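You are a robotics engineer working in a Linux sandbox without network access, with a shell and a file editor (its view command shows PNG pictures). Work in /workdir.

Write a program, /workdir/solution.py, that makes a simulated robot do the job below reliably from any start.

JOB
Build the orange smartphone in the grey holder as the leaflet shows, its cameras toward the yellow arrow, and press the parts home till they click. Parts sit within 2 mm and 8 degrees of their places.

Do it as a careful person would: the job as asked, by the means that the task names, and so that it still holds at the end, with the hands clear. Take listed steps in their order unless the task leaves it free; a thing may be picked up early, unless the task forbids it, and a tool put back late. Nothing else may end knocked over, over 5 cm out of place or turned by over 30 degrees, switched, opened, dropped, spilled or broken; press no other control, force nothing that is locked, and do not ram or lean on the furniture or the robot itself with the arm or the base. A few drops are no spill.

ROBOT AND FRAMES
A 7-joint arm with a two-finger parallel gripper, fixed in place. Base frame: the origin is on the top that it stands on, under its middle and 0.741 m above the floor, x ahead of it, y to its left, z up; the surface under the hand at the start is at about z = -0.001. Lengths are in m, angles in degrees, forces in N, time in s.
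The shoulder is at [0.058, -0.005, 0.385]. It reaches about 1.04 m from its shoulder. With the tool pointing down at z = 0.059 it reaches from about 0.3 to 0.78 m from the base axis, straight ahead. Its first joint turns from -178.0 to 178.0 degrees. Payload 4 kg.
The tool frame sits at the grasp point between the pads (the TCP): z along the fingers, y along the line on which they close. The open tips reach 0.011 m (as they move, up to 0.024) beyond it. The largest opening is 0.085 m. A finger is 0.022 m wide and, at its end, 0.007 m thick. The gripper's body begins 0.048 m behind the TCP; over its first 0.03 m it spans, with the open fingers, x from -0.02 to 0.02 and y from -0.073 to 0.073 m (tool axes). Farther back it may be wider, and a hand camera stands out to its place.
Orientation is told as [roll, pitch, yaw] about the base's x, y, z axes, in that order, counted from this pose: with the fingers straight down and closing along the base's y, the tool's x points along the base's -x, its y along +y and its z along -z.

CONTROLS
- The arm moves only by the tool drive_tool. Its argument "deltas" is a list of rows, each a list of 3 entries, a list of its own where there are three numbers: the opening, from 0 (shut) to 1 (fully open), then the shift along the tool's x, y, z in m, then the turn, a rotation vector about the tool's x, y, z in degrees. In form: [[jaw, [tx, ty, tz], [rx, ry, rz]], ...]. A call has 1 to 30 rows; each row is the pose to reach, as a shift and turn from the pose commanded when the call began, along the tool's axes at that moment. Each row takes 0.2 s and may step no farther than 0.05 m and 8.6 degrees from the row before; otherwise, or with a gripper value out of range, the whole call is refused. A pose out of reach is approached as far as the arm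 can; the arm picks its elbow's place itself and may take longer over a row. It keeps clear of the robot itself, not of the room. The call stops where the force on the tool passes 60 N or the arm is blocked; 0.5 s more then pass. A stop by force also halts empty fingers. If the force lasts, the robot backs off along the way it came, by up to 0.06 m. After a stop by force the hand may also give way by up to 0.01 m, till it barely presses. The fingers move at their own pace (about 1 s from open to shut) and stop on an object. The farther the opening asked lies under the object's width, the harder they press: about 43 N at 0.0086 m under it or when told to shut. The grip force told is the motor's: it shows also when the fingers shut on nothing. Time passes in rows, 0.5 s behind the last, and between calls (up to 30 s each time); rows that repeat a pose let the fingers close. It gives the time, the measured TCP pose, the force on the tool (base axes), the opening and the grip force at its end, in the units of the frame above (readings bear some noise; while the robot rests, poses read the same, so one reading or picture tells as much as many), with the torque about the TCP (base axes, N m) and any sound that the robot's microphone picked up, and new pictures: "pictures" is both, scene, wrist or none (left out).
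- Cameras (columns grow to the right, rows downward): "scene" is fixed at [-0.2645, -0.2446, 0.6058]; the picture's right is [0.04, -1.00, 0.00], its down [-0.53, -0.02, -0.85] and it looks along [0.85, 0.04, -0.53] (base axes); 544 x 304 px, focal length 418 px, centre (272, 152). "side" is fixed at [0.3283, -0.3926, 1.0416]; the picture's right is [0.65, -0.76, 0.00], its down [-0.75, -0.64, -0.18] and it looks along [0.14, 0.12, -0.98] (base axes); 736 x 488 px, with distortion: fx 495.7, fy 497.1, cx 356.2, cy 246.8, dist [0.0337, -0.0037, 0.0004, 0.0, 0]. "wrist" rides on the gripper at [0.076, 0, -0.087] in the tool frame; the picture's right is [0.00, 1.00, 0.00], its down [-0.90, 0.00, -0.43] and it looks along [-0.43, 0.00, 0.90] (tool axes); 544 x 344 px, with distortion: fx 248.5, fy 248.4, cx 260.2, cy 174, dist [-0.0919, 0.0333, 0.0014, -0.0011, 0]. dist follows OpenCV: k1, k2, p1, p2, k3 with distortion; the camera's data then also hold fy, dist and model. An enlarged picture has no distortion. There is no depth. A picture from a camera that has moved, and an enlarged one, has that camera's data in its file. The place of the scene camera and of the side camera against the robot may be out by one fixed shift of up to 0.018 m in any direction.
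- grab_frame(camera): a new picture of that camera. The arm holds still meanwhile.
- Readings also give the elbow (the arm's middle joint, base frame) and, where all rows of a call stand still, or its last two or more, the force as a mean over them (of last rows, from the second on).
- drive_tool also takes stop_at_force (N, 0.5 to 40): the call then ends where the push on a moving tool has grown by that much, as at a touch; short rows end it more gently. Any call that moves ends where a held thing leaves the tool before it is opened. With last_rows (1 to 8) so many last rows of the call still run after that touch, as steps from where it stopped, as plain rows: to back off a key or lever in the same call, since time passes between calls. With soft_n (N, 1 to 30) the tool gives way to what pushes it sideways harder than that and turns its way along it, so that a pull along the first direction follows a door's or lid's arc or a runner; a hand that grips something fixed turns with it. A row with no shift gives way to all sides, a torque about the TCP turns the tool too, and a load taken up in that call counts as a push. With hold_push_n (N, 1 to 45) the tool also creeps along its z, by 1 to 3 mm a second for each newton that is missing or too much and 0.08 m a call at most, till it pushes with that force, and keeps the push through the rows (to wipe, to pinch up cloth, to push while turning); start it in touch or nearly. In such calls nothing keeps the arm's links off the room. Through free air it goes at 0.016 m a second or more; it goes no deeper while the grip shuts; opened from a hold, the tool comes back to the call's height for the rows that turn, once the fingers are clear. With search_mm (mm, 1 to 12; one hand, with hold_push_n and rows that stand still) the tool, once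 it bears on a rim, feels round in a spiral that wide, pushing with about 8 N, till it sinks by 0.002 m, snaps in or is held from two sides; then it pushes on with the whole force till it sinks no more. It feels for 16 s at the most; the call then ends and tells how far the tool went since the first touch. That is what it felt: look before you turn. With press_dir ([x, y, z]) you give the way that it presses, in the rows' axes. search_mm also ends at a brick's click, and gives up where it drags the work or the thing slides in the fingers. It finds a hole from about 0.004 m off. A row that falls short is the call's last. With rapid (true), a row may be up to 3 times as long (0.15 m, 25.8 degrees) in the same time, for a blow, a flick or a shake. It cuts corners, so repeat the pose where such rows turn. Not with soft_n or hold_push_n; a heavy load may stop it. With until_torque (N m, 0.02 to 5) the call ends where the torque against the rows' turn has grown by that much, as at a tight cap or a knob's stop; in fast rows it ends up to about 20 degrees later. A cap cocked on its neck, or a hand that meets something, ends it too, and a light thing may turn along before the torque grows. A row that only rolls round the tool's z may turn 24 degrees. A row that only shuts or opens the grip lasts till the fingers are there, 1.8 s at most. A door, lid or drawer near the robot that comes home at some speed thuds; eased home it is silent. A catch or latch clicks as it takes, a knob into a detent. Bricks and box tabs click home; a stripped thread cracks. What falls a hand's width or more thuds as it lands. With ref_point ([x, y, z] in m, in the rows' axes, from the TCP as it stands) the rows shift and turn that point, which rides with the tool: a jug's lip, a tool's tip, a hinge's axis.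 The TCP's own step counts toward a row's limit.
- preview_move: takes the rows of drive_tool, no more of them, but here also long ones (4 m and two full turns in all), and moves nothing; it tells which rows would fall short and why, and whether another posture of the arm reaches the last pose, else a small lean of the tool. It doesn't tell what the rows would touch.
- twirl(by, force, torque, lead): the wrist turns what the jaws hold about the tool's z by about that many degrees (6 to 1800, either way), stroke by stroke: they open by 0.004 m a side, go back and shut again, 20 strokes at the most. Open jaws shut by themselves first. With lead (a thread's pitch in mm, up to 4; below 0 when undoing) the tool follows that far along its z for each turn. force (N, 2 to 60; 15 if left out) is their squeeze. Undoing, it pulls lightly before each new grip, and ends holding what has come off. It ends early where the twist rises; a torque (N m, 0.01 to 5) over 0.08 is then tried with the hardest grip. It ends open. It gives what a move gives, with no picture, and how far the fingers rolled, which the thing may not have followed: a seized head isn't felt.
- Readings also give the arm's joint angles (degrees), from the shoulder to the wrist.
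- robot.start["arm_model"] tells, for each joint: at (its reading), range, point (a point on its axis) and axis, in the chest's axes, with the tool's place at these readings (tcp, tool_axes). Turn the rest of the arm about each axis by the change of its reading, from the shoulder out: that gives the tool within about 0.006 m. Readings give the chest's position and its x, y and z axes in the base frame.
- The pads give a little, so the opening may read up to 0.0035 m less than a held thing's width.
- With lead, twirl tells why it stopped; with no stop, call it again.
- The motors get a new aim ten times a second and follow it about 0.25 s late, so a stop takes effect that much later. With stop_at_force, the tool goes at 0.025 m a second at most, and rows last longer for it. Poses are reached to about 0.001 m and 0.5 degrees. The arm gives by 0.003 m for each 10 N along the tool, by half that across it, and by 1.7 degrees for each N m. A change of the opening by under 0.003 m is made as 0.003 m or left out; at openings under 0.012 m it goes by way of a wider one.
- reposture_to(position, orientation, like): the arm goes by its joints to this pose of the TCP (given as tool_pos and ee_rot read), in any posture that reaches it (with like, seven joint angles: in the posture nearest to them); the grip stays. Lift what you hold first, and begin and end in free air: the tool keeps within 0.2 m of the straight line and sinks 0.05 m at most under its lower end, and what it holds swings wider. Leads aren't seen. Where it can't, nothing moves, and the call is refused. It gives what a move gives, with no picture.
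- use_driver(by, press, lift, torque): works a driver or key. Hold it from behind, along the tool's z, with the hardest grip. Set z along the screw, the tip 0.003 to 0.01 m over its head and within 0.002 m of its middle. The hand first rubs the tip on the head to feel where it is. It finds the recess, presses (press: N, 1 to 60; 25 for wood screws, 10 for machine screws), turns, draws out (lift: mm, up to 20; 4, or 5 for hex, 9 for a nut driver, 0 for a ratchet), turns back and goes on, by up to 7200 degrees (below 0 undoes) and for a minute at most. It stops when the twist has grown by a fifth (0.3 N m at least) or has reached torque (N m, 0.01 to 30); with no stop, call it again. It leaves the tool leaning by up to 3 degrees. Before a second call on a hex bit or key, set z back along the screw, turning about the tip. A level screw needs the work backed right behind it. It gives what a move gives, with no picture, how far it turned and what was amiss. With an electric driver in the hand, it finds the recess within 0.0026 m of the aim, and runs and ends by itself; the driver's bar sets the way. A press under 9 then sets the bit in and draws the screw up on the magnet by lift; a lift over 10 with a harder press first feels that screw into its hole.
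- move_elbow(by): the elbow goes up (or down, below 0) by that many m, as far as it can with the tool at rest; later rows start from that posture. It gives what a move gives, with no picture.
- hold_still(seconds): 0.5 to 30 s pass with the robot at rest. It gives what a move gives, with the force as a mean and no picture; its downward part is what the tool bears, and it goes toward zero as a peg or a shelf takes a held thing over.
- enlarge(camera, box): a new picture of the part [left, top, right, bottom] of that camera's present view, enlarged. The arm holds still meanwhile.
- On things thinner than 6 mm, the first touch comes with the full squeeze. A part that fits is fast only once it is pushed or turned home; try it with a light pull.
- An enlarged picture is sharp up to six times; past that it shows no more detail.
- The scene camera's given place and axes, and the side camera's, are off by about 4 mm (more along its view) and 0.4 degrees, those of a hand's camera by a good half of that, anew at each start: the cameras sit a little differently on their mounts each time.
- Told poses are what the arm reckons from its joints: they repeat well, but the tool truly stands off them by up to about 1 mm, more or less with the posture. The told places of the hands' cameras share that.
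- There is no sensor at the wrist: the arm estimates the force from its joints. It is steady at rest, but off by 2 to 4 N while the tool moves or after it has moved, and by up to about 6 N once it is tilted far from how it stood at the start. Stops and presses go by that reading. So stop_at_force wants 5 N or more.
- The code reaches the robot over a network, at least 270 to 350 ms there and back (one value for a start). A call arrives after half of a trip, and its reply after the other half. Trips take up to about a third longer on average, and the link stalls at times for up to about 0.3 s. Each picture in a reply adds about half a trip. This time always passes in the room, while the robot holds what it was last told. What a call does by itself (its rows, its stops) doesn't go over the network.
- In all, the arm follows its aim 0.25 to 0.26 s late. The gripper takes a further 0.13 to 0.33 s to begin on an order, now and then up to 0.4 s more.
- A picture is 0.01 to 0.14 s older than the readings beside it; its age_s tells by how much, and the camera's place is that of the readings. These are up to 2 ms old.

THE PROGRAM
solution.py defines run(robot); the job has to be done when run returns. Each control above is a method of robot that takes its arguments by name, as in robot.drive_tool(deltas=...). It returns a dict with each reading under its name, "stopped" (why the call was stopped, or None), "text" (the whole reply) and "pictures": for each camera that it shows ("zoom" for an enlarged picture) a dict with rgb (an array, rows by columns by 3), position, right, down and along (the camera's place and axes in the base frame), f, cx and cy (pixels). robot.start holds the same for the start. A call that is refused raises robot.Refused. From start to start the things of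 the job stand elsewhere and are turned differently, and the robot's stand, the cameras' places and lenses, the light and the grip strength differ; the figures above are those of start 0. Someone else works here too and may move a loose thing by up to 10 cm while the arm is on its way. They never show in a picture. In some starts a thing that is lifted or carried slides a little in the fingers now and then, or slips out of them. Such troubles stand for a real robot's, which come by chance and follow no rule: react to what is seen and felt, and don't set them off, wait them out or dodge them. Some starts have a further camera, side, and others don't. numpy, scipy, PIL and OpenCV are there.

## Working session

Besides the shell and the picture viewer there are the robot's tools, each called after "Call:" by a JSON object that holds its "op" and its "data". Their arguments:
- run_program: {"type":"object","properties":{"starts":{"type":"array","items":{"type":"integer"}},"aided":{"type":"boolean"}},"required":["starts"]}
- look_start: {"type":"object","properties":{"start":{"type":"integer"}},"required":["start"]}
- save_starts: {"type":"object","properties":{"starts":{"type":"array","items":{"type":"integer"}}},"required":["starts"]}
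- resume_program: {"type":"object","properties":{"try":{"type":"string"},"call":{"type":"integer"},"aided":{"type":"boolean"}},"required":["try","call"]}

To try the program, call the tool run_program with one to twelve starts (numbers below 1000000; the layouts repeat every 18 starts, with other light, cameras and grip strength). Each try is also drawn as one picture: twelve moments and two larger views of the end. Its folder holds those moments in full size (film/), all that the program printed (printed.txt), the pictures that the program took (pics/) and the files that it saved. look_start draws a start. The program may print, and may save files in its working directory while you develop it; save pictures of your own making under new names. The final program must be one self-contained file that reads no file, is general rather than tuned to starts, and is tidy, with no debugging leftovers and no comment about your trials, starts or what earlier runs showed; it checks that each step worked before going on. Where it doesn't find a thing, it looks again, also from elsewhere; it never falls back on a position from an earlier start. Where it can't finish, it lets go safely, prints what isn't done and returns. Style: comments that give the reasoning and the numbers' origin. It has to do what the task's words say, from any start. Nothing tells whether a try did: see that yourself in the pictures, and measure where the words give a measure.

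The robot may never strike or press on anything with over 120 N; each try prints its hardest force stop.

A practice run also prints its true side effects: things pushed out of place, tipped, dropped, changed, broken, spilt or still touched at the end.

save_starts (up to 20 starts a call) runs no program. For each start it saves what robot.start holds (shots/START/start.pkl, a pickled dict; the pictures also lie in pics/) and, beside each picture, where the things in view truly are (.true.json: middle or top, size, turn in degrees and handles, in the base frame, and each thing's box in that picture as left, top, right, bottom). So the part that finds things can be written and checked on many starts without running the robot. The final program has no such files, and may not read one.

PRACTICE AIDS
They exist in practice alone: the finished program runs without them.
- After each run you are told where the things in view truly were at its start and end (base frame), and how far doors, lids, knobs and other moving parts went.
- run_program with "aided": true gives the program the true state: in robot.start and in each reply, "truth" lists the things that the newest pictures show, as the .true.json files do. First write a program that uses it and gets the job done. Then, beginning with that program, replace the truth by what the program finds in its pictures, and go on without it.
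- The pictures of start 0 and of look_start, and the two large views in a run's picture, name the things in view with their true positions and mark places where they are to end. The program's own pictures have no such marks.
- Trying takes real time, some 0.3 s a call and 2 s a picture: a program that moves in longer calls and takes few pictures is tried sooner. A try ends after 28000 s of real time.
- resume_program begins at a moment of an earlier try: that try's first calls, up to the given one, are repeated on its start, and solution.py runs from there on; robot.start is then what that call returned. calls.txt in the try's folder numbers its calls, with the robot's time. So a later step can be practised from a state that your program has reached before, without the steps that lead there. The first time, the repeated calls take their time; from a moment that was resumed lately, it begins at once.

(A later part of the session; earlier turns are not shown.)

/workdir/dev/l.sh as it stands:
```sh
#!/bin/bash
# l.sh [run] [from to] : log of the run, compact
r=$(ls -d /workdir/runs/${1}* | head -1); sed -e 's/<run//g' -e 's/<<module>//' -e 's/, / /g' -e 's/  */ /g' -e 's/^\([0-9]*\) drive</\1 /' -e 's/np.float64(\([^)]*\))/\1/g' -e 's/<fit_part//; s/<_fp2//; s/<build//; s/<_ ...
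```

Call:
{"op": "run_program", "data": {"starts": [21,23,25,27,28,29,30,31,32,34,35,37]}}

```text
start 21: the program ran to its end; ended at 1476 s after 754 calls; force stops 0; side effects: none; picture: runs/045_start21/film.png
truly, at the start (base frame, m): small phone frame middle [0.315, 0.206, 0.005], turned -117.0 degrees; phone earpiece middle [0.489, 0.153, 0.005], turned -117.0 degrees; headphone jack middle [0.529, 0.233, 0.006], turned -117.0 degrees; sim reader middle [0.397, 0.248, 0.005], turned -117.0 degrees; memory card reader middle [0.418, 0.289, 0.005], turned -117.0 degrees; vibration motor middle [0.348, 0.272, 0.005], turned -117.0 degrees; phone loudspeaker middle [0.309, -0.073, 0.006], turned -123.0 degrees; rear camera middle [0.469, 0.111, 0.006], turned -117.0 degrees; front camera middle [0.51, 0.194, 0.005], turned -117.0 degrees; small main board middle [0.423, 0.154, 0.005], turned -117.0 degrees; large shield middle [0.454, 0.217, 0.005], turned -117.0 degrees; small shield middle [0.477, 0.262, 0.005], turned -117.0 degrees; charging port board middle [0.32, 0.329, 0.006], turned -117.0 degrees; small phone battery middle [0.242, -0.038, 0.006], turned -123.0 degrees; wide board bracket middle [0.491, -0.055, -0.005], turned -138.0 degrees; narrow antenna bracket middle [0.422, -0.174, 0.003], turned -123.0 degrees
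truly, at the end (base frame, m): small phone frame middle [0.391, 0.015, 0.018], turned -123.0 degrees; phone earpiece middle [0.436, -0.013, 0.021], turned -122.0 degrees; headphone jack middle [0.42, -0.031, 0.021], turned -123.0 degrees; sim reader middle [0.384, -0.006, 0.02], turned -124.0 degrees; memory card reader middle [0.366, 0.006, 0.02], turned -123.0 degrees; vibration motor middle [0.352, 0.015, 0.021], turned -126.0 degrees; phone loudspeaker middle [0.341, 0.03, 0.021], turned -124.0 degrees; rear camera middle [0.443, 0.002, 0.021], turned -124.0 degrees; front camera middle [0.428, -0.025, 0.021], turned -124.0 degrees; small main board middle [0.417, -0.003, 0.02], turned -124.0 degrees; large shield middle [0.423, 0.006, 0.022], turned -124.0 degrees; small shield middle [0.411, -0.012, 0.022], turned -124.0 degrees; charging port board middle [0.355, 0.051, 0.021], turned -123.0 degrees; small phone battery middle [0.385, 0.026, 0.021], turned -123.0 degrees; wide board bracket middle [0.417, -0.003, 0.023], turned -124.0 degrees; narrow antenna bracket middle [0.349, 0.042, 0.022], turned -123.0 degrees
calls 754 real 1699 cpu 111

start 23: the program ran to its end; ended at 1700 s after 808 calls; force stops 0; side effects: none; picture: runs/045_start23/film.png
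truly, at the start (base frame, m): small phone frame middle [0.406, 0.135, 0.007], turned -123.0 degrees; phone earpiece middle [0.573, 0.062, 0.007], turned -123.0 degrees; headphone jack middle [0.622, 0.137, 0.007], turned -123.0 degrees; sim reader middle [0.493, 0.167, 0.007], turned -123.0 degrees; memory card reader middle [0.518, 0.206, 0.007], turned -123.0 degrees; vibration motor middle [0.447, 0.197, 0.007], turned -123.0 degrees; phone loudspeaker middle [0.268, -0.075, 0.007], turned -137.0 degrees; rear camera middle [0.548, 0.023, 0.008], turned -123.0 degrees; front camera middle [0.598, 0.1, 0.007], turned -123.0 degrees; small main board middle [0.508, 0.071, 0.006], turned -123.0 degrees; large shield middle [0.546, 0.13, 0.007], turned -123.0 degrees; small shield middle [0.573, 0.172, 0.007], turned -123.0 degrees; charging port board middle [0.425, 0.256, 0.007], turned -123.0 degrees; small phone battery middle [0.211, -0.025, 0.007], turned -137.0 degrees; wide board bracket middle [0.229, 0.088, -0.004], turned -169.0 degrees; narrow antenna bracket middle [0.354, -0.2, 0.004], turned -137.0 degrees
truly, at the end (base frame, m): small phone frame middle [0.367, -0.024, 0.02], turned -133.0 degrees; phone earpiece middle [0.408, -0.058, 0.022], turned -133.0 degrees; headphone jack middle [0.389, -0.074, 0.023], turned -133.0 degrees; sim reader middle [0.357, -0.043, 0.022], turned -134.0 degrees; memory card reader middle [0.342, -0.029, 0.022], turned -133.0 degrees; phone loudspeaker middle [0.321, -0.001, 0.023], turned -133.0 degrees; rear camera middle [0.417, -0.046, 0.023], turned -133.0 degrees; front camera middle [0.398, -0.069, 0.023], turned -133.0 degrees; small main board middle [0.39, -0.046, 0.022], turned -133.0 degrees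; large shield middle [0.398, -0.038, 0.024], turned -133.0 degrees; small shield middle [0.383, -0.054, 0.024], turned -133.0 degrees; charging port board middle [0.338, 0.018, 0.023], turned -132.0 degrees; small phone battery middle [0.364, -0.012, 0.023], turned -133.0 degrees; wide board bracket middle [0.39, -0.046, 0.024], turned -132.0 degrees; narrow antenna bracket middle [0.331, 0.01, 0.024], turned -133.0 degrees; orange phone cover middle [0.367, -0.024, 0.025], turned -133.0 degrees
calls 808 real 1845 cpu 125

start 25: the program ran to its end; ended at 1658 s after 840 calls; force stops 0; side effects: none; picture: runs/045_start25/film.png
truly, at the start (base frame, m): small phone frame middle [0.395, -0.196, 0.009], turned -54.0 degrees; phone earpiece middle [0.522, -0.065, 0.009], turned -54.0 degrees; headphone jack middle [0.469, 0.007, 0.01], turned -54.0 degrees; sim reader middle [0.396, -0.104, 0.009], turned -54.0 degrees; memory card reader middle [0.368, -0.067, 0.009], turned -54.0 degrees; phone loudspeaker middle [0.597, -0.402, 0.01], turned -55.0 degrees; rear camera middle [0.55, -0.102, 0.01], turned -54.0 degrees; front camera middle [0.495, -0.028, 0.01], turned -54.0 degrees; small main board middle [0.491, -0.123, 0.009], turned -54.0 degrees; large shield middle [0.449, -0.067, 0.009], turned -54.0 degrees; small shield middle [0.419, -0.027, 0.009], turned -54.0 degrees; charging port board middle [0.289, -0.135, 0.01], turned -54.0 degrees; small phone battery middle [0.54, -0.451, 0.01], turned -55.0 degrees; wide board bracket middle [0.454, -0.343, -0.001], turned -25.0 degrees; narrow antenna bracket middle [0.733, -0.334, 0.007], turned -55.0 degrees; orange phone cover middle [0.834, -0.483, 0.0], turned 96.0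 degrees
truly, at the end (base frame, m): small phone frame middle [0.592, -0.259, 0.022], turned -45.0 degrees; phone earpiece middle [0.628, -0.22, 0.025], turned -45.0 degrees; headphone jack middle [0.643, -0.239, 0.025], turned -45.0 degrees; sim reader middle [0.611, -0.269, 0.025], turned -45.0 degrees; memory card reader middle [0.596, -0.285, 0.025], turned -45.0 degrees; phone loudspeaker middle [0.567, -0.305, 0.025], turned -45.0 degrees; rear camera middle [0.615, -0.21, 0.026], turned -48.0 degrees; small main board middle [0.614, -0.237, 0.024], turned -44.0 degrees; large shield middle [0.606, -0.229, 0.026], turned -45.0 degrees; small shield middle [0.622, -0.244, 0.026], turned -45.0 degrees; charging port board middle [0.549, -0.287, 0.025], turned -45.0 degrees; small phone battery middle [0.58, -0.262, 0.025], turned -44.0 degrees; wide board bracket middle [0.614, -0.237, 0.027], turned -44.0 degrees; narrow antenna bracket middle [0.557, -0.294, 0.027], turned -46.0 degrees; orange phone cover middle [0.592, -0.259, 0.027], turned -45.0 degrees; camera glass middle [0.615, -0.21, 0.032], turned -44.0 degrees
calls 840 real 1910 cpu 141

start 27: the program ran to its end; ended at 1591 s after 799 calls; force stops 0; side effects: none; picture: runs/045_start27/film.png
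truly, at the start (base frame, m): small phone frame middle [0.449, 0.058, 0.007], turned -137.0 degrees; phone earpiece middle [0.595, -0.052, 0.007], turned -137.0 degrees; headphone jack middle [0.66, 0.01, 0.007], turned -137.0 degrees; sim reader middle [0.541, 0.069, 0.007], turned -137.0 degrees; memory card reader middle [0.574, 0.1, 0.007], turned -137.0 degrees; vibration motor middle [0.503, 0.109, 0.007], turned -137.0 degrees; phone loudspeaker middle [0.254, -0.109, 0.007], turned -128.0 degrees; rear camera middle [0.561, -0.084, 0.008], turned -137.0 degrees; front camera middle [0.628, -0.021, 0.007], turned -137.0 degrees; small main board middle [0.533, -0.028, 0.007], turned -137.0 degrees; large shield middle [0.584, 0.02, 0.007], turned -137.0 degrees; small shield middle [0.62, 0.055, 0.007], turned -137.0 degrees; charging port board middle [0.496, 0.171, 0.007], turned -137.0 degrees; small phone battery middle [0.19, -0.069, 0.008], turned -128.0 degrees; wide board bracket middle [0.462, -0.058, 0.004], turned 90.0 degrees; narrow antenna bracket middle [0.359, -0.218, 0.004], turned -128.0 degrees
truly, at the end (base frame, m): small phone frame middle [0.385, -0.068, 0.02], turned -136.0 degrees; phone earpiece middle [0.423, -0.105, 0.022], turned -136.0 degrees; headphone jack middle [0.403, -0.119, 0.023], turned -137.0 degrees; sim reader middle [0.374, -0.087, 0.022], turned -136.0 degrees; memory card reader middle [0.358, -0.071, 0.022], turned -136.0 degrees; vibration motor middle [0.347, -0.059, 0.022], turned -135.0 degrees; phone loudspeaker middle [0.339, -0.043, 0.023], turned -136.0 degrees; rear camera middle [0.433, -0.093, 0.023], turned -137.0 degrees; small main board middle [0.407, -0.091, 0.022], turned -136.0 degrees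; large shield middle [0.414, -0.084, 0.024], turned -137.0 degrees; small shield middle [0.399, -0.098, 0.024], turned -136.0 degrees; charging port board middle [0.358, -0.025, 0.023], turned -136.0 degrees; small phone battery middle [0.382, -0.056, 0.023], turned -136.0 degrees; wide board bracket middle [0.407, -0.091, 0.025], turned 44.0 degrees; narrow antenna bracket middle [0.351, -0.032, 0.024], turned -137.0 degrees; orange phone cover middle [0.385, -0.068, 0.025], turned -137.0 degrees
calls 799 real 1746 cpu 127

start 28: the program ran to its end; ended at 1680 s after 837 calls; force stops 0; side effects: none; picture: runs/045_start28/film.png
truly, at the start (base frame, m): small phone frame middle [0.422, 0.079, 0.009], turned -144.0 degrees; phone earpiece middle [0.552, -0.049, 0.009], turned -144.0 degrees; headphone jack middle [0.625, 0.004, 0.009], turned -144.0 degrees; sim reader middle [0.514, 0.078, 0.009], turned -144.0 degrees; memory card reader middle [0.551, 0.105, 0.009], turned -144.0 degrees; vibration motor middle [0.482, 0.123, 0.009], turned -144.0 degrees; phone loudspeaker middle [0.256, -0.144, 0.009], turned -138.0 degrees; rear camera middle [0.515, -0.076, 0.01], turned -144.0 degrees; front camera middle [0.59, -0.022, 0.009], turned -144.0 degrees; small main board middle [0.494, -0.017, 0.008], turned -144.0 degrees; large shield middle [0.551, 0.025, 0.008], turned -144.0 degrees; small shield middle [0.591, 0.054, 0.008], turned -144.0 degrees; charging port board middle [0.483, 0.186, 0.009], turned -144.0 degrees; small phone battery middle [0.201, -0.093, 0.009], turned -138.0 degrees; wide board bracket middle [0.334, -0.276, 0.007], turned -129.0 degrees; narrow antenna bracket middle [0.34, -0.27, 0.006],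 turned -138.0 degrees
truly, at the end (base frame, m): small phone frame middle [0.378, -0.084, 0.022], turned -136.0 degrees; phone earpiece middle [0.416, -0.121, 0.024], turned -137.0 degrees; headphone jack middle [0.396, -0.135, 0.025], turned -136.0 degrees; sim reader middle [0.367, -0.103, 0.024], turned -136.0 degrees; memory card reader middle [0.351, -0.087, 0.024], turned -138.0 degrees; vibration motor middle [0.34, -0.076, 0.024], turned -139.0 degrees; phone loudspeaker middle [0.332, -0.058, 0.025], turned -136.0 degrees; rear camera middle [0.426, -0.109, 0.025], turned -136.0 degrees; front camera middle [0.406, -0.131, 0.025], turned -137.0 degrees; small main board middle [0.399, -0.107, 0.024], turned -136.0 degrees; large shield middle [0.407, -0.1, 0.026], turned -136.0 degrees; small shield middle [0.391, -0.115, 0.026], turned -138.0 degrees; charging port board middle [0.351, -0.041, 0.025], turned -137.0 degrees; small phone battery middle [0.375, -0.072, 0.025], turned -137.0 degrees; wide board bracket middle [0.26, -0.371, -0.001], turned -165.0 degrees; narrow antenna bracket middle [0.278, -0.369, -0.002], turned -176.0 degrees
calls 837 real 1821 cpu 138

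start 29: the program ran to its end; ended at 1578 s after 782 calls; force stops 0; side effects: none; picture: runs/045_start29/film.png
truly, at the start (base frame, m): small phone frame middle [0.187, -0.353, 0.003], turned -69.0 degrees; phone earpiece middle [0.345, -0.261, 0.003], turned -69.0 degrees; headphone jack middle [0.313, -0.177, 0.003], turned -69.0 degrees; sim reader middle [0.212, -0.264, 0.003], turned -69.0 degrees; memory card reader middle [0.196, -0.221, 0.003], turned -69.0 degrees; vibration motor middle [0.161, -0.283, 0.003], turned -69.0 degrees; phone loudspeaker middle [0.217, -0.581, 0.003], turned -89.0 degrees; rear camera middle [0.361, -0.304, 0.004], turned -69.0 degrees; front camera middle [0.328, -0.218, 0.003], turned -69.0 degrees; small main board middle [0.299, -0.308, 0.003], turned -69.0 degrees; large shield middle [0.274, -0.243, 0.003], turned -69.0 degrees; small shield middle [0.256, -0.196, 0.003], turned -69.0 degrees; charging port board middle [0.101, -0.266, 0.003], turned -69.0 degrees; small phone battery middle [0.142, -0.59, 0.004], turned -89.0 degrees; wide board bracket middle [0.34, -0.354, -0.005], turned 31.0 degrees; narrow antenna bracket middle [0.367, -0.599, 0.0], turned -89.0 degrees
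truly, at the end (base frame, m): small phone frame middle [0.299, -0.474, 0.016], turned -90.0 degrees; phone earpiece middle [0.352, -0.472, 0.018], turned -90.0 degrees; headphone jack middle [0.349, -0.495, 0.019], turned -90.0 degrees; sim reader middle [0.305, -0.495, 0.018], turned -90.0 degrees; memory card reader middle [0.283, -0.495, 0.018], turned -90.0 degrees; vibration motor middle [0.267, -0.495, 0.018], turned -91.0 degrees; phone loudspeaker middle [0.249, -0.489, 0.019], turned -90.0 degrees; rear camera middle [0.35, -0.456, 0.019], turned -90.0 degrees; front camera middle [0.352, -0.486, 0.019], turned -90.0 degrees; small main board middle [0.331, -0.474, 0.018], turned -90.0 degrees; large shield middle [0.331, -0.463, 0.02], turned -90.0 degrees; small shield middle [0.331, -0.485, 0.02], turned -90.0 degrees; charging port board middle [0.249, -0.463, 0.019], turned -91.0 degrees; small phone battery middle [0.289, -0.467, 0.019], turned -90.0 degrees; wide board bracket middle [0.331, -0.474, 0.02], turned 90.0 degrees; narrow antenna bracket middle [0.25, -0.474, 0.02], turned -90.0 degrees
calls 782 real 1771 cpu 111

start 30: the program ran to its end; ended at 1714 s after 849 calls; force stops 0; side effects: none; picture: runs/045_start30/film.png
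truly, at the start (base frame, m): small phone frame middle [0.293, 0.1, 0.005], turned -136.0 degrees; phone earpiece middle [0.44, -0.008, 0.005], turned -136.0 degrees; headphone jack middle [0.505, 0.055, 0.005], turned -136.0 degrees; sim reader middle [0.384, 0.112, 0.005], turned -136.0 degrees; memory card reader middle [0.417, 0.145, 0.005], turned -136.0 degrees; phone loudspeaker middle [0.213, -0.181, 0.005], turned -136.0 degrees; rear camera middle [0.408, -0.04, 0.006], turned -136.0 degrees; front camera middle [0.473, 0.024, 0.005], turned -136.0 degrees; small main board middle [0.378, 0.016, 0.004], turned -136.0 degrees; large shield middle [0.428, 0.065, 0.004], turned -136.0 degrees; small shield middle [0.464, 0.1, 0.004], turned -136.0 degrees; charging port board middle [0.338, 0.214, 0.005], turned -136.0 degrees; small phone battery middle [0.156, -0.132, 0.005], turned -136.0 degrees; wide board bracket middle [0.156, -0.385, 0.0], turned 175.0 degrees; narrow antenna bracket middle [0.302, -0.303, 0.002], turned -136.0 degrees; orange phone cover middle [0.133, -0.375, -0.004], turned -152.0 degrees
truly, at the end (base frame, m): small phone frame middle [0.331, -0.124, 0.018], turned -137.0 degrees; phone earpiece middle [0.369, -0.162, 0.02], turned -137.0 degrees; headphone jack middle [0.349, -0.176, 0.021], turned -139.0 degrees; sim reader middle [0.32, -0.143, 0.02], turned -137.0 degrees; memory card reader middle [0.305, -0.127, 0.02], turned -137.0 degrees; phone loudspeaker middle [0.286, -0.098, 0.021], turned -137.0 degrees; rear camera middle [0.379, -0.15, 0.021], turned -137.0 degrees; front camera middle [0.359, -0.171, 0.021], turned -135.0 degrees; small main board middle [0.353, -0.148, 0.02], turned -138.0 degrees;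 large shield middle [0.361, -0.14, 0.022], turned -137.0 degrees; small shield middle [0.345, -0.155, 0.022], turned -137.0 degrees; charging port board middle [0.305, -0.081, 0.021], turned -137.0 degrees; small phone battery middle [0.329, -0.112, 0.021], turned -137.0 degrees; wide board bracket middle [0.353, -0.148, 0.022], turned -137.0 degrees; narrow antenna bracket middle [0.298, -0.088, 0.022], turned -137.0 degrees; orange phone cover middle [0.331, -0.124, 0.022], turned -137.0 degrees
calls 849 real 1915 cpu 139

start 31: the program ran to its end; ended at 1592 s after 806 calls; force stops 0; side effects: none; picture: runs/045_start31/film.png
truly, at the start (base frame, m): small phone frame middle [0.378, 0.108, 0.012], turned -112.0 degrees; phone earpiece middle [0.556, 0.069, 0.012], turned -112.0 degrees; headphone jack middle [0.59, 0.152, 0.012], turned -112.0 degrees; sim reader middle [0.457, 0.156, 0.011], turned -112.0 degrees; memory card reader middle [0.474, 0.199, 0.011], turned -112.0 degrees; vibration motor middle [0.406, 0.176, 0.012], turned -112.0 degrees; phone loudspeaker middle [0.289, -0.111, 0.012], turned -125.0 degrees; rear camera middle [0.539, 0.026, 0.012], turned -112.0 degrees; front camera middle [0.573, 0.111, 0.012], turned -112.0 degrees; small main board middle [0.49, 0.065, 0.011], turned -112.0 degrees; large shield middle [0.516, 0.13, 0.011], turned -112.0 degrees; small shield middle [0.535, 0.176, 0.011], turned -112.0 degrees; charging port board middle [0.373, 0.23, 0.012], turned -112.0 degrees; small phone battery middle [0.224, -0.074, 0.012], turned -125.0 degrees; wide board bracket middle [0.301, -0.327, 0.001], turned 101.0 degrees; narrow antenna bracket middle [0.4, -0.214, 0.009], turned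 -125.0 degrees
truly, at the end (base frame, m): small phone frame middle [0.373, -0.039, 0.025], turned -126.0 degrees; phone earpiece middle [0.418, -0.068, 0.027], turned -126.0 degrees; headphone jack middle [0.401, -0.086, 0.027], turned -126.0 degrees; sim reader middle [0.366, -0.059, 0.027], turned -126.0 degrees; memory card reader middle [0.348, -0.047, 0.027], turned -127.0 degrees; vibration motor middle [0.335, -0.037, 0.027], turned -126.0 degrees; phone loudspeaker middle [0.324, -0.022, 0.027], turned -125.0 degrees; rear camera middle [0.425, -0.054, 0.028], turned -126.0 degrees; front camera middle [0.409, -0.08, 0.027], turned -126.0 degrees; small main board middle [0.399, -0.057, 0.027], turned -126.0 degrees; large shield middle [0.405, -0.049, 0.029], turned -126.0 degrees; small shield middle [0.393, -0.066, 0.029], turned -126.0 degrees; charging port board middle [0.339, -0.001, 0.027], turned -125.0 degrees; small phone battery middle [0.369, -0.028, 0.028], turned -126.0 degrees; wide board bracket middle [0.399, -0.057, 0.029], turned 54.0 degrees; narrow antenna bracket middle [0.333, -0.01, 0.029], turned -125.0 degrees
calls 806 real 1764 cpu 132

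start 32: the program ran to its end; ended at 1623 s after 782 calls; force stops 0; side effects: none; picture: runs/045_start32/film.png
truly, at the start (base frame, m): small phone frame middle [0.363, 0.162, 0.006], turned -136.0 degrees; phone earpiece middle [0.509, 0.053, 0.006], turned -136.0 degrees; headphone jack middle [0.574, 0.116, 0.006], turned -136.0 degrees; sim reader middle [0.454, 0.174, 0.006], turned -136.0 degrees; memory card reader middle [0.487, 0.206, 0.006], turned -136.0 degrees; vibration motor middle [0.416, 0.213, 0.006], turned -136.0 degrees; phone loudspeaker middle [0.252, -0.123, 0.006], turned -136.0 degrees; rear camera middle [0.476, 0.021, 0.007], turned -136.0 degrees; front camera middle [0.543, 0.085, 0.006], turned -136.0 degrees; small main board middle [0.448, 0.077, 0.006], turned -136.0 degrees; large shield middle [0.498, 0.125, 0.006], turned -136.0 degrees; small shield middle [0.534, 0.16, 0.006], turned -136.0 degrees; charging port board middle [0.409, 0.276, 0.006], turned -136.0 degrees; small phone battery middle [0.195, -0.074, 0.007], turned -136.0 degrees; wide board bracket middle [0.162, 0.08, -0.004], turned -120.0 degrees; narrow antenna bracket middle [0.34, -0.247, 0.003], turned -136.0 degrees
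truly, at the end (base frame, m): small phone frame middle [0.359, -0.035, 0.019], turned -134.0 degrees; headphone jack middle [0.38, -0.086, 0.022], turned -134.0 degrees; memory card reader middle [0.333, -0.039, 0.021], turned -134.0 degrees; vibration motor middle [0.321, -0.028, 0.021], turned -134.0 degrees; phone loudspeaker middle [0.312, -0.012, 0.022], turned -134.0 degrees; front camera middle [0.389, -0.081, 0.022], turned -133.0 degrees; small main board middle [0.382, -0.057, 0.021], turned -134.0 degrees; small shield middle [0.374, -0.065, 0.023], turned -134.0 degrees; charging port board middle [0.33, 0.007, 0.022], turned -134.0 degrees; small phone battery middle [0.356, -0.023, 0.022], turned -134.0 degrees; wide board bracket middle [0.382, -0.057, 0.023], turned -133.0 degrees; narrow antenna bracket middle [0.323, -0.001, 0.023], turned -134.0 degrees; orange phone cover middle [0.359, -0.035, 0.024], turned -133.0 degrees; camera glass middle [0.409, -0.057, 0.028], turned -134.0 degrees; fingerprint sensor middle [0.378, -0.053, 0.028], turned -138.0 degrees; leaflet middle [0.582, -0.209, 0.126], turned -132.0 degrees
calls 782 real 1728 cpu 118

start 34: the program ran to its end; ended at 470 s after 230 calls; force stops 0; side effects: none; picture: runs/045_start34/film.png
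truly, at the start (base frame, m): small phone frame middle [0.444, 0.192, 0.003], turned 10.0 degrees; phone earpiece middle [0.384, 0.365, 0.003], turned 10.0 degrees; headphone jack middle [0.296, 0.349, 0.003], turned 10.0 degrees; sim reader middle [0.362, 0.234, 0.003], turned 10.0 degrees; memory card reader middle [0.317, 0.226, 0.003], turned 10.0 degrees; vibration motor middle [0.371, 0.18, 0.003], turned 10.0 degrees; phone loudspeaker middle [0.696, 0.191, 0.003], turned -1.0 degrees; rear camera middle [0.43, 0.372, 0.004], turned 10.0 degrees; front camera middle [0.339, 0.357, 0.003], turned 10.0 degrees; small main board middle [0.422, 0.31, 0.002], turned 10.0 degrees; large shield middle [0.353, 0.298, 0.003], turned 10.0 degrees; small shield middle [0.304, 0.29, 0.003], turned 10.0 degrees; charging port board middle [0.342, 0.124, 0.003], turned 10.0 degrees; small phone battery middle [0.702, 0.116, 0.003], turned -1.0 degrees; wide board bracket middle [0.918, 0.349, -0.008], turned 29.0 degrees; narrow antenna bracket middle [0.721, 0.341, 0.0], turned -1.0 degrees
truly, at the end (base frame, m): small phone frame middle [0.597, 0.087, -0.008], turned -5.0 degrees; headphone jack middle [0.295, 0.349, 0.003], turned 10.0 degrees; sim reader middle [0.362, 0.234, 0.003], turned 10.0 degrees; memory card reader middle [0.317, 0.226, 0.003], turned 10.0 degrees; vibration motor middle [0.371, 0.18, 0.003], turned 10.0 degrees; phone loudspeaker middle [0.696, 0.191, 0.003], turned -1.0 degrees; front camera middle [0.339, 0.357, 0.003], turned 10.0 degrees; small main board middle [0.422, 0.31, 0.002], turned 10.0 degrees; large shield middle [0.353, 0.298, 0.003], turned 10.0 degrees; small shield middle [0.304, 0.29, 0.003], turned 10.0 degrees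; charging port board middle [0.342, 0.124, 0.003], turned 10.0 degrees; small phone battery middle [0.702, 0.116, 0.003], turned -1.0 degrees; wide board bracket middle [0.918, 0.349, -0.008], turned 29.0 degrees; narrow antenna bracket middle [0.721, 0.341, 0.0], turned -1.0 degrees; orange phone cover middle [0.877, 0.239, -0.006], turned 23.0 degrees; camera glass middle [0.694, 0.246, 0.003], turned -1.0 degrees
calls 230 real 574 cpu 66

start 35: the program ran to its end; ended at 1589 s after 821 calls; force stops 0; side effects: none; picture: runs/045_start35/film.png
truly, at the start (base frame, m): small phone frame middle [0.439, -0.029, 0.009], turned -37.0 degrees; phone earpiece middle [0.523, 0.133, 0.009], turned -37.0 degrees; headphone jack middle [0.452, 0.187, 0.009], turned -37.0 degrees; sim reader middle [0.413, 0.06, 0.009], turned -37.0 degrees; memory card reader middle [0.376, 0.087, 0.009], turned -37.0 degrees; vibration motor middle [0.38, 0.016, 0.009], turned -37.0 degrees; phone loudspeaker middle [0.643, -0.193, 0.009], turned -31.0 degrees; rear camera middle [0.56, 0.105, 0.01], turned -37.0 degrees; front camera middle [0.487, 0.16, 0.009], turned -37.0 degrees; small main board middle [0.51, 0.068, 0.008], turned -37.0 degrees; large shield middle [0.454, 0.11, 0.009], turned -37.0 degrees; small shield middle [0.414, 0.14, 0.009], turned -37.0 degrees; charging port board middle [0.319, -0.001, 0.009], turned -37.0 degrees; small phone battery middle [0.61, -0.261, 0.009], turned -31.0 degrees; wide board bracket middle [0.756, -0.125, 0.002], turned -85.0 degrees; narrow antenna bracket middle [0.739, -0.076, 0.006], turned -31.0 degrees
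truly, at the end (base frame, m): small phone frame middle [0.591, -0.065, 0.022], turned -33.0 degrees; phone earpiece middle [0.618, -0.02, 0.024], turned -33.0 degrees; headphone jack middle [0.637, -0.035, 0.025], turned -33.0 degrees; sim reader middle [0.612, -0.071, 0.024], turned -33.0 degrees; memory card reader middle [0.599, -0.09, 0.024], turned -33.0 degrees; vibration motor middle [0.591, -0.103, 0.024], turned -34.0 degrees; phone loudspeaker middle [0.576, -0.115, 0.025], turned -33.0 degrees; rear camera middle [0.604, -0.013, 0.025], turned -33.0 degrees; front camera middle [0.63, -0.027, 0.025], turned -33.0 degrees; small main board middle [0.608, -0.039, 0.024], turned -33.0 degrees; large shield middle [0.599, -0.033, 0.026], turned -33.0 degrees; small shield middle [0.617, -0.045, 0.026], turned -33.0 degrees; charging port board middle [0.555, -0.101, 0.025], turned -34.0 degrees; small phone battery middle [0.58, -0.07, 0.025], turned -33.0 degrees; wide board bracket middle [0.608, -0.039, 0.026], turned -34.0 degrees; narrow antenna bracket middle [0.564, -0.106, 0.026], turned -34.0 degrees
calls 821 real 1820 cpu 119

start 37: the program ran to its end; ended at 2392 s after 1054 calls; force stops 0; side effects: none; picture: runs/045_start37/film.png
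truly, at the start (base frame, m): small phone frame middle [0.408, -0.133, 0.007], turned -44.0 degrees; phone earpiece middle [0.511, 0.017, 0.006], turned -44.0 degrees; headphone jack middle [0.446, 0.08, 0.007], turned -44.0 degrees; sim reader middle [0.392, -0.042, 0.006], turned -44.0 degrees; memory card reader middle [0.359, -0.01, 0.006], turned -44.0 degrees; vibration motor middle [0.354, -0.082, 0.006], turned -44.0 degrees; phone loudspeaker middle [0.5, -0.407, 0.007], turned -60.0 degrees; rear camera middle [0.544, -0.014, 0.007], turned -44.0 degrees; front camera middle [0.478, 0.049, 0.007], turned -44.0 degrees; small main board middle [0.489, -0.045, 0.006], turned -44.0 degrees; large shield middle [0.439, 0.003, 0.006], turned -44.0 degrees; small shield middle [0.403, 0.038, 0.006], turned -44.0 degrees; charging port board middle [0.292, -0.092, 0.007], turned -44.0 degrees; small phone battery middle [0.439, -0.45, 0.007], turned -60.0 degrees; wide board bracket middle [0.411, -0.304, -0.004], turned 153.0 degrees; narrow antenna bracket middle [0.64, -0.35, 0.004], turned -60.0 degrees
truly, at the end (base frame, m): small phone frame middle [0.524, -0.227, 0.02], turned -57.0 degrees; phone earpiece middle [0.602, -0.195, 0.005], turned -3.0 degrees; headphone jack middle [0.578, -0.218, 0.022], turned 123.0 degrees; sim reader middle [0.541, -0.241, 0.022], turned -56.0 degrees; memory card reader middle [0.522, -0.253, 0.022], turned -53.0 degrees; vibration motor middle [0.509, -0.263, 0.022], turned -83.0 degrees; phone loudspeaker middle [0.412, -0.38, -0.004], turned -174.0 degrees; rear camera middle [0.557, -0.184, 0.023], turned -57.0 degrees; front camera middle [0.575, -0.208, 0.022], turned -57.0 degrees; small main board middle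 [0.551, -0.21, 0.021], turned -56.0 degrees; large shield middle [0.545, -0.201, 0.024], turned -56.0 degrees; small shield middle [0.557, -0.219, 0.024], turned -57.0 degrees; charging port board middle [0.477, -0.246, 0.022], turned -57.0 degrees; small phone battery middle [0.512, -0.228, 0.022], turned -57.0 degrees; wide board bracket middle [0.551, -0.21, 0.024], turned 123.0 degrees; narrow antenna bracket middle [0.483, -0.255, 0.024], turned -57.0 degrees
calls 1055 real 2701 cpu 482
```

```bash
cd /workdir; python3 dev/s.py 045 | grep -E '!|NUDGE|pop|start' | cut -c1-230
```

```text
045_start21 SURVEY@27[] z1.1 z-4.2 SURVEY@104[]
721 camera gl: (y0) [.0 -.3 1] snap@5/touch z-1.1 !The phone is built. !calls 754 real 1699 cpu 111
045_start23 SURVEY@10[] z1.1 z0.4 SURVEY@140[]
782 camera gl: (y-90) [.0 .1 -0] z-0.0 snap@13 !The phone is built. !calls 808 real 1845 cpu 125
045_start25 SURVEY@6[] z-1.5 z-1.8 SURVEY@114[]
579 battery: (y-90) [.1 .4 -0] z-0.5 snap@17 pop@0 z-0.4 NUDGE [-.1 -.0 1] z-0.3 snap@15
676 narrow br: (y180 s15 L4) [.5 .3 4] z-0.5 NUDGE [.2 .2 -0] z-0.4 snap@27
814 camera gl: (y180) ~0.7 [-.2 -.1 0] z0.1 snap@14 !The phone is built. !calls 840 real 1910 cpu 141
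045_start27 SURVEY@13[] z0.4 z-5.5 SURVEY@134[]
765 camera gl: (y0) [.1 -.4 -0] z0.2 snap@14 !The phone is built. !calls 799 real 1746 cpu 127
045_start28 SURVEY@13[] z-1.3 z-4.4 SURVEY@140['narrow bracket']
636 battery: (y-90) !arm stopped in row 8: held thing left tool; comman
705 wide brac: (y-90 d4) tilt3@707 (y-90 aside'tip0' d4) !arm stopped in row 1: held thing left tool; comman
727 wide brac: (y-90 aside'tip0') tilt2@729 (y-90 aside'tip0') !fingers missed wide bracket
738 wide brac: (y-90) tilt2@742 (y-90 aside'tip0') !fingers missed wide bracket
768 wide brac: (y-90) !fingers missed wide bracket
778 wide brac: (y-90) !fingers missed wide bracket
790 wide brac: (y0) !fingers missed wide bracket
800 wide brac: (y-90 s17) z-1.3 DRAG S@814 (y90) !arm stopped in row 1: held thing left tool; comman
825 wide brac: (y90) !fingers missed wide bracket
837 wide brac: !ies') !calls 837 real 1821 cpu 138
045_start29 SURVEY@5[] z1.0 z-6.0 SURVEY@91[]
755 camera gl: (y-90 s3) [-.4 -.2 -0] snap@-2/touch z-0.8 !The phone is built. !calls 782 real 1771 cpu 111
045_start30 SURVEY@9[] z-0.3 z1.7 SURVEY@131[]
699 narrow br: (y-90 d4) [-.4 .9 1] z-0.1 NUDGE [-.3 .1 0] z-0.0 snap@29
809 camera gl: (y-90) [-.3 -.2 1] z-0.0 snap@12 !The phone is built. !calls 849 real 1915 cpu 139
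045_start31 SURVEY@13[] z0.5 z-1.6 SURVEY@141[]
776 camera gl: (y-90) [.1 -.4 0] z0.1 snap@14 !The phone is built. !calls 806 real 1764 cpu 132
045_start32 SURVEY@10[] z-0.3 z-1.6 SURVEY@148[]
745 camera gl: (y-90) [-.3 -.3 -7] z0.4 NUDGE [.3 -.1 -0] z0.3 snap@11 !The phone is built. !calls 782 real 1728 cpu 118
045_start34 SURVEY@5[] z0.9 z-4.4 SURVEY@77[]
77 frame: (y-90) !frame does not sit in fingers
96 frame: (y-90) !fingers missed frame
107 frame: (y-90 s22 d1) !fingers missed frame
118 frame: (y90 s22) !fingers missed frame
135 frame: (y-90 s22 d1) z-0.1 DRAG S@146 (y90) !fingers missed frame
156 frame: (y90 s22) !fingers missed frame
167 frame: (y-90 s22) !arm stopped in row 1: held thing left tool; comman
180 frame: (y-90) z0.2 DRAG S@194 (y-90) !fingers missed frame
204 frame: (y-90 s22) !fingers missed frame
217 frame: (y90 s22) !fingers missed frame
230 frame: !ies') !calls 230 real 574 cpu 66
045_start35 SURVEY@5[] z-1.3 z-3.0 SURVEY@101[]
789 camera gl: (y90) [.1 .4 0] z0.4 snap@12 !The phone is built. !calls 821 real 1820 cpu 119
045_start37 SURVEY@5[] z0.1 z-6.2 SURVEY@86[]
233 rear came: (y180 d3) [-.4 .1 -1] z-0.1 snap@8 !headphone jack has left its seat
760 narrow br: (y-90 s3 d3) ~0.9 [.5 -1.4 1] z-0.2 NUDGE [.2 1.0 -0] z-0.0 NUDGE [.2 .2 -0] z0.1 snap@24 !earpiece has left its seat !headphone jack has left its seat
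890 headphone: (y-90 s-6) [.0 .7 5] z-0.6 NUDGE [-.1 .3 0] z-1.5
927 earpiece: S@931 (y90 s10) tilt10@934 z-1.6 DRAG S@943 (y90 s6) z4.0 DRAG S@954 (y90 s3) z3.8 DRAG S@965 (y90 s3) z3.8 DRAG S@995 (y90 s3) z4.1 DRAG !there is no way to take earpiece
1003 earpiece: S@1019 (y90 s10) z3.6 DRAG !                                                        ^^^^^^^^^^ !calls 1055 real 2701 cpu 482
```

```bash
cd /workdir && dev/l.sh 045_start37 760 800 | grep -v '# spot\|# read\|RES shift\|RES exam\|look<' | sed 's/ t [0-9.]* / /; s/{box.*//; s/<settle<place//' | cut -c1-125; python3 dev/s.py 045 | grep narrow | cut -c1-100
```

```text
760 let_go<lay_aside 5 [694.5 -295.9 28.3] [0.0 2.5 -155.1] F [0.5 0.9 -0.6] o 56.3 0.0 
 # RES ====== narrow bracket call 760 real 1815
 # RES plan narrow bracket 0 [695.83 -294.75 -4.53 -65.07 0.42] (w 52.6 yaw -90 shift 0.0 lean 0 foot 0 turn 0 doubts 4)
761 follow<travel<travel<approach 6 [695.8 -294.4 65.9] [0.1 0.0 -155.2] F [-0.8 0.6 -0.7] o 82.4 0.0 [-27 76 -10 36 10 69 46
 # fit examine narrow bracket [762] [696.24 -294.96 -5.98 -64.99 0.14] d [0.11 1.12 1.84] [-0.13 -0. 0.1 ] share 0.92
 # RES plan narrow bracket 0 [696.24 -294.96 -5.98 -64.99 0.0] (w 52.6 yaw -90 shift 2.8 lean 0 foot 0 turn 0 doubts 3)
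763 follow<pick 7 [693.4 -296.3 18.3] [0.1 0.1 -154.7] F [-0.9 0.1 -0.6] o 57.6 0.0 
764 touch<pick 22 {stop_at_force: 6.0} [693.4 -296.4 13.3] [0.0 0.0 -154.6] F [-2.4 -1.0 1.2] o 57.6 0.5 row 10 
 # fit pick narrow bracket [762] [696.37 -295.11 -5.87 -64.99 0.13] d [0.19 0. 0. ] [-0.13 0.01 -0. ] share 0.93
765 jog<settle<pick 8 [693.5 -296.1 13.9] [0.1 0.1 -154.7] F [-0.2 -0.2 -1.5] o 57.6 0.0 
766 jog<settle<pick 6 [693.5 -296.2 14.4] [0.1 0.1 -154.7] F [0.4 -2.2 -0.1] o 57.6 0.1 
767 grip<pick 1 [693.6 -296.2 14.4] [0.1 0.1 -154.7] F [0.2 -2.2 -0.2] o 54.4 0.0 
768 grip<pick 1 [693.7 -296.3 14.7] [0.1 0.1 -154.7] F [0.3 -2.2 0.0] o 52.4 34.0 
769 pick<attempt 10 [693.4 -296.7 65.0] [0.1 0.1 -154.7] F [-2.0 -2.3 -1.3] o 52.4 33.7 
770 follow<travel<travel<place 13 [481.0 -255.5 67.1] [-0.1 -0.1 -146.4] F [-1.3 0.3 -0.5] o 52.4 40.6 [-38 52 -10 97 15 32 5
771 follow<move<travel<travel 4 [480.2 -257.3 53.9] [0.2 0.3 -145.9] F [-0.8 -0.1 0.0] o 52.4 40.8 [-38 54 -10 97 16 30 52] 
 # RES hold 772 [-0.17 0.86 -0.07] [ 0.37 0.4 -0.43] o 52.4
 # fit locate frame [772] [525.12 -227.13 17.86 -56.34 0.0] d [-0.23 0.49 0.0 0.12 0.0]
773 jog<place 9 [480.4 -257.4 47.3] [0.3 0.3 -146.0] F [-1.2 -0.2 0.8] o 52.4 40.8 
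774 jog 9 [480.3 -256.5 47.1] [0.3 0.3 -145.9] F [0.2 0.0 -0.1] o 52.4 40.1 
775 jog 9 [480.5 -256.6 47.1] [0.3 0.3 -146.0] F [-0.3 0.4 -0.9] o 52.4 39.9 
 # RES hold 776 [-0.18 0.85 -0.07] [ 0.17 0.34 -0.32] o 52.4
 # fit locate frame [776] [524.89 -227.07 17.86 -55.89 0.0] d [-0.18 -0.16 0.0 0.44 0.0]
777 jog<place 9 [480.8 -257.3 47.0] [-0.1 -0.1 -145.5] F [-0.5 -0.5 -0.7] o 52.4 39.8 
 # RES hold 778 [-0.33 0.87 -0.07] [ 0.55 0.19 -0.29] o 52.4
 # fit locate frame [778] [524.84 -227.39 17.86 -56.36 0.0] d [0.24 -0.21 0.0 -0.47 0.0]
779 jog<place 9 [481.0 -256.5 47.3] [0.4 -0.5 -146.3] F [0.4 0.1 0.3] o 52.4 40.5 
780 jog 9 [480.0 -257.8 46.9] [0.4 -0.6 -146.3] F [-2.1 0.6 0.5] o 52.4 40.3 
781 jog 9 [480.3 -257.3 46.7] [0.4 -0.6 -146.3] F [-1.1 0.2 1.4] o 52.4 40.5 
 # RES hold 782 [-0.21 0.91 -0.07] [ 0.84 0.21 -0.3 ] o 52.4
 # fit locate frame [782] [524.41 -226.9 17.86 -56.19 0.0] d [-0.65 -0.08 0.0 0.16 0.0]
783 jog<place 9 [480.0 -256.9 46.6] [0.4 -0.5 -146.2] F [-2.8 -2.2 0.7] o 52.4 40.0 
 # RES hold 784 [-0.24 0.88 -0.07] [ 0.36 0.35 -0.26] o 52.4
 # fit locate frame [784] [524.52 -226.73 17.86 -56.03 0.0] d [-0.08 0.18 0.0 0.16 0.0]
785 jog<place 9 [481.2 -256.4 46.8] [0.4 -0.5 -146.2] F [-0.4 -0.3 0.8] o 52.4 40.3 
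786 jog 9 [481.0 -256.2 46.9] [0.4 -0.4 -146.2] F [1.6 1.7 -0.8] o 52.4 40.3 
787 jog 9 [479.4 -257.6 46.4] [0.4 -0.5 -146.3] F [0.2 0.3 0.5] o 52.4 40.6 
788 jog 9 [480.6 -255.8 47.0] [0.5 -0.4 -146.2] F [0.5 0.6 -2.5] o 52.4 40.2 
789 jog 9 [479.7 -257.0 46.9] [0.4 -0.5 -146.3] F [-1.5 -0.8 -0.3] o 52.4 40.6 
790 jog 9 [479.7 -256.8 46.9] [0.4 -0.6 -146.2] F [-0.5 0.0 0.0] o 52.4 40.3 
791 jog 9 [480.1 -257.4 47.0] [0.5 -0.7 -146.3] F [-2.1 0.1 1.0] o 52.4 40.3 
792 jog 9 [479.7 -256.1 47.2] [0.4 -0.5 -146.3] F [0.3 0.4 0.5] o 52.4 40.6 
793 jog 9 [480.4 -256.3 47.1] [0.4 -0.6 -146.3] F [0.0 0.0 0.7] o 52.4 40.9 
 # RES hold 794 [-0.19 0.91 -0.07] [ 0.55 0.42 -0.35] o 52.4
 # fit locate frame [794] [524.41 -227.62 17.86 -56.87 0.0] d [0.68 -0.6 0.0 -0.84 0.0]
795 jog<place 9 [480.6 -256.1 46.5] [0.4 -0.5 -146.2] F [-0.8 2.5 0.8] o 52.4 40.2 
796 jog 9 [478.8 -257.6 47.4] [0.4 -0.6 -146.2] F [-0.4 1.3 0.6] o 52.4 40.3 
797 jog 9 [480.8 -255.9 46.5] [0.4 -0.4 -146.2] F [0.8 0.7 -0.9] o 52.4 40.0 
798 jog 9 [478.3 -257.8 47.0] [0.4 -0.5 -146.2] F [-1.0 0.6 1.7] o 52.4 40.4 
799 jog 9 [479.8 -257.4 46.9] [0.4 -0.6 -146.2] F [-0.3 0.0 -0.4] o 52.4 40.4 
800 jog 9 [479.8 -257.4 46.9] [0.4 -0.6 -146.3] F [0.5 1.6 0.8] o 52.4 40.3 
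586 narrow br: (y-90 d4) [.3 .6 0] z-0.3 snap@30
676 narrow br: (y90 d2) [.1 .1 0] z-0.3 snap@21
676 narrow br: (y180 s15 L4) [.5 .3 4] z-0.5 NUDGE [.2 .2 -0] z-0.4 snap@27
656 narrow br: (y-90 d2) tilt3@658 (y-90 aside'tip2' d2)
669 narrow br: (y-90 s-3) ~0.8 [.2 .5 -0] z-0.0 snap@23
045_start28 SURVEY@13[] z-1.3 z-4.4 SURVEY@140['narrow bracket']
645 narrow br: (y90) [-.1 -.0 -0] z-0.2 snap@16
699 narrow br: (y-90 d4) [-.4 .9 1] z-0.1 NUDGE [-.3 .1 0] z-0.0 snap@29
631 narrow br: (y-90 s-3 d4) tilt3@633 (y-90 aside'tip3' d4)
645 narrow br: (y-90) tilt3@647 (y-90 aside'tip3' d1)
659 narrow br: (y-90 d1) tilt9@661 z2.2 DRAG S@670 (y-90) ~0.7 [-.4 .6 0] z0.1 snap@32
656 narrow br: (y-90 s3 d2) ~0.7 [-.3 .7 0] z-0.0 snap@30
655 narrow br: (y90) [.2 .1 -0] z-0.2 snap@26
747 narrow br: (y-90) tilt3@749 (y-90 aside'tip2')
760 narrow br: (y-90 s3 d3) ~0.9 [.5 -1.4 1] z-0.2 NUDGE [.2 1.0 -0] z-0.0 NUDGE [.2 .2 -0] z0.1 sna
```

```bash
cd /workdir && dev/l.sh 045_start34 77 107 | grep -v '# read\|RES shift\|RES exam' | sed 's/ t [0-9.]* / /; s/{box.*//; s/<settle<place//' | cut -c1-135
```

```text
77 look<survey<g<prepare<_prep2 
 # RES survey 77 missing [] cpu 51
 # RES ====== frame call 77 real 315
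 # RES plan frame 0 [440.47 197.96 1.02 9.94 0.0] (w 59 yaw -90 shift 0.0 lean 0 foot 0 turn 0 doubts 0)
78 follow<travel<travel<approach 19 [439.4 197.1 63.3] [-0.6 -0.2 -79.7] F [0.3 2.2 1.2] o 85.2 0.1 [32 48 7 110 -14 23 86] 
79 look<examine<g<approach<pick 
 # fit examine frame [79] [437.27 191.21 0.88 9.86 0.21] d [-0.01 0.07 0.15] [-0.21 -0.04 0. ] share 0.98
 # RES plan frame 0 [437.27 191.21 0.88 9.86 0.0] (w 59 yaw -90 shift 0.0 lean 0 foot 0 turn 0 doubts 0)
80 follow<pick 7 [437.5 191.8 22.7] [0.3 0.0 -80.2] F [-0.3 1.6 1.2] o 64.3 0.4 
81 touch<pick 22 {stop_at_force: 6.0} [438.6 191.8 12.1] [0.2 0.0 -80.2] F [-1.4 1.4 3.5] o 64.3 1.1 row 15 
 # fit pick frame [79] [437.18 191.53 1.54 9.88 0.11] d [-0.03 -0.04 -0.01] [ 0.11 -0.01 0.02] share 0.96
82 jog<settle<pick 8 [436.1 191.6 19.4] [0.3 0.1 -80.2] F [-0.8 0.6 2.5] o 64.3 0.0 
83 jog<settle<pick 8 [436.9 191.5 18.3] [0.3 0.1 -80.2] F [-0.1 1.0 2.5] o 64.3 0.0 
84 jog<settle<pick 6 [437.2 191.4 19.1] [0.3 0.1 -80.2] F [-0.6 1.4 1.6] o 64.3 0.0 
85 grip<pick 1 [437.2 191.5 19.1] [0.3 0.1 -80.2] F [0.0 1.3 2.0] o 60.5 0.5 
86 grip<pick 1 [437.0 191.3 19.3] [0.3 0.1 -80.2] F [-0.6 1.1 2.4] o 58.8 38.6 
87 pick<attempt 9 [437.3 191.5 62.1] [0.3 0.0 -80.2] F [-0.3 0.3 2.9] o 58.8 37.4 
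88 follow<travel<travel<place 11 [587.1 269.5 62.1] [0.3 0.3 -92.3] F [-2.0 0.5 0.8] o 58.8 38.1 [34 61 13 74 -16 46 72] 
89 follow<move<travel<travel 4 [587.0 269.8 46.4] [0.3 0.3 -92.3] F [-0.7 1.0 0.4] o 58.8 38.1 [33 62 13 74 -16 45 72] 
90 look<place<attempt 
 # spot frame 90 [(0.76 [580.7 270.38 28.8 -2.36 0.38])] 0.0s
>>> the frame does not sit in the fingers
91 follow<move<recover<attempt 4 [587.2 270.2 62.4] [0.1 0.0 -92.3] F [-1.8 1.4 1.2] o 58.8 38.3 
92 follow<travel<lay_aside<recover 12 [564.2 90.6 62.4] [0.3 0.0 -95.1] F [-0.3 1.5 1.1] o 58.8 38.5 [16 54 10 94 -14 34 87] 
93 follow<move<travel<lay_aside 4 [564.9 90.4 23.0] [-0.3 0.0 -94.6] F [-0.4 -0.8 2.6] o 58.8 38.1 [16 58 10 92 -16 31 88] 
94 touch<lay_aside<recover<attempt 25 {stop_at_force: 6.0} [565.1 90.6 9.7] [0.0 0.0 -94.6] F [0.1 0.7 2.7] o 58.8 38.4 row 19 
95 grip<let_go<lay_aside<recover 1 [565.0 90.6 9.6] [0.0 0.0 -94.6] F [0.4 0.7 1.9] o 62.9 0.1 
96 let_go<lay_aside<recover<attempt 5 [565.2 90.5 21.1] [0.0 0.0 -94.6] F [-0.8 -0.3 1.2] o 62.9 0.1 
 # RES ====== frame call 96 real 369
 # RES plan frame 0 [565.02 90.7 -7.86 -4.52 0.32] (w 59 yaw -90 shift 0.0 lean 0 foot 0 turn 0 doubts 0)
97 follow<travel<travel<approach 7 [565.1 91.0 63.0] [-0.5 0.3 -94.6] F [-1.7 1.5 0.9] o 84.7 0.0 [16 54 10 92 -14 35 87] 
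98 look<examine<g<approach<pick 
 # fit examine frame [98] [558.74 91.37 -9.98 -4.7 0.2] d [-0. 0.07 0.17] [-0.2 -0.03 -0. ] share 0.98
 # RES plan frame 0 [558.78 91.63 -9.44 -4.7 0.0] (w 59 yaw -90 shift 0.0 lean 0 foot 0 turn 0 doubts 0)
99 follow<pick 8 [558.5 90.8 13.4] [0.1 -0.2 -94.6] F [-0.7 2.0 1.4] o 64.1 0.0 
100 touch<pick 22 {stop_at_force: 6.0} [560.5 91.1 11.1] [0.4 -0.4 -94.7] F [0.9 0.6 2.3] o 64.1 0.2 row 9y 
 # fit pick frame [98] [558.75 91.61 -9.44 -4.69 0.06] d [-0.02 -0.03 -0. ] [ 0.06 -0.01 0.01] share 0.98
101 jog<settle<pick 8 [557.1 91.9 11.6] [-0.1 -0.2 -94.8] F [-0.9 0.9 2.6] o 64.1 0.1 
102 jog<settle<pick 8 [559.1 91.4 11.6] [-0.1 -0.2 -94.8] F [-1.1 1.3 1.2] o 64.1 0.0 
103 jog<settle<pick 6 [558.7 91.1 12.5] [-0.1 -0.2 -94.8] F [-0.1 2.1 -0.2] o 64.1 0.1 
104 grip<pick 1 [558.7 91.1 12.5] [-0.1 -0.2 -94.8] F [-0.2 2.0 -0.2] o 60.7 0.1 
105 grip<pick 1 [560.0 91.4 14.7] [0.1 0.1 -94.8] F [0.1 1.5 3.6] o 49.9 0.7 
>>> the fingers missed the frame
106 grip<recover<attempt 1 [558.5 91.7 12.0] [-0.4 0.1 -94.8] F [-0.5 0.8 0.1] o 64.1 0.2 
107 follow<move<recover<attempt 5 [558.5 91.8 62.6] [-0.3 0.1 -94.8] F [-0.6 0.4 3.0] o 64.1 0.0 
 # RES ====== frame call 107 real 384
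 # RES plan frame 0 [558.75 91.61 -9.44 -4.69 0.0] (w 59 yaw -90 shift 22.0 lean 0 foot 0 turn 0 doubts 1)
```

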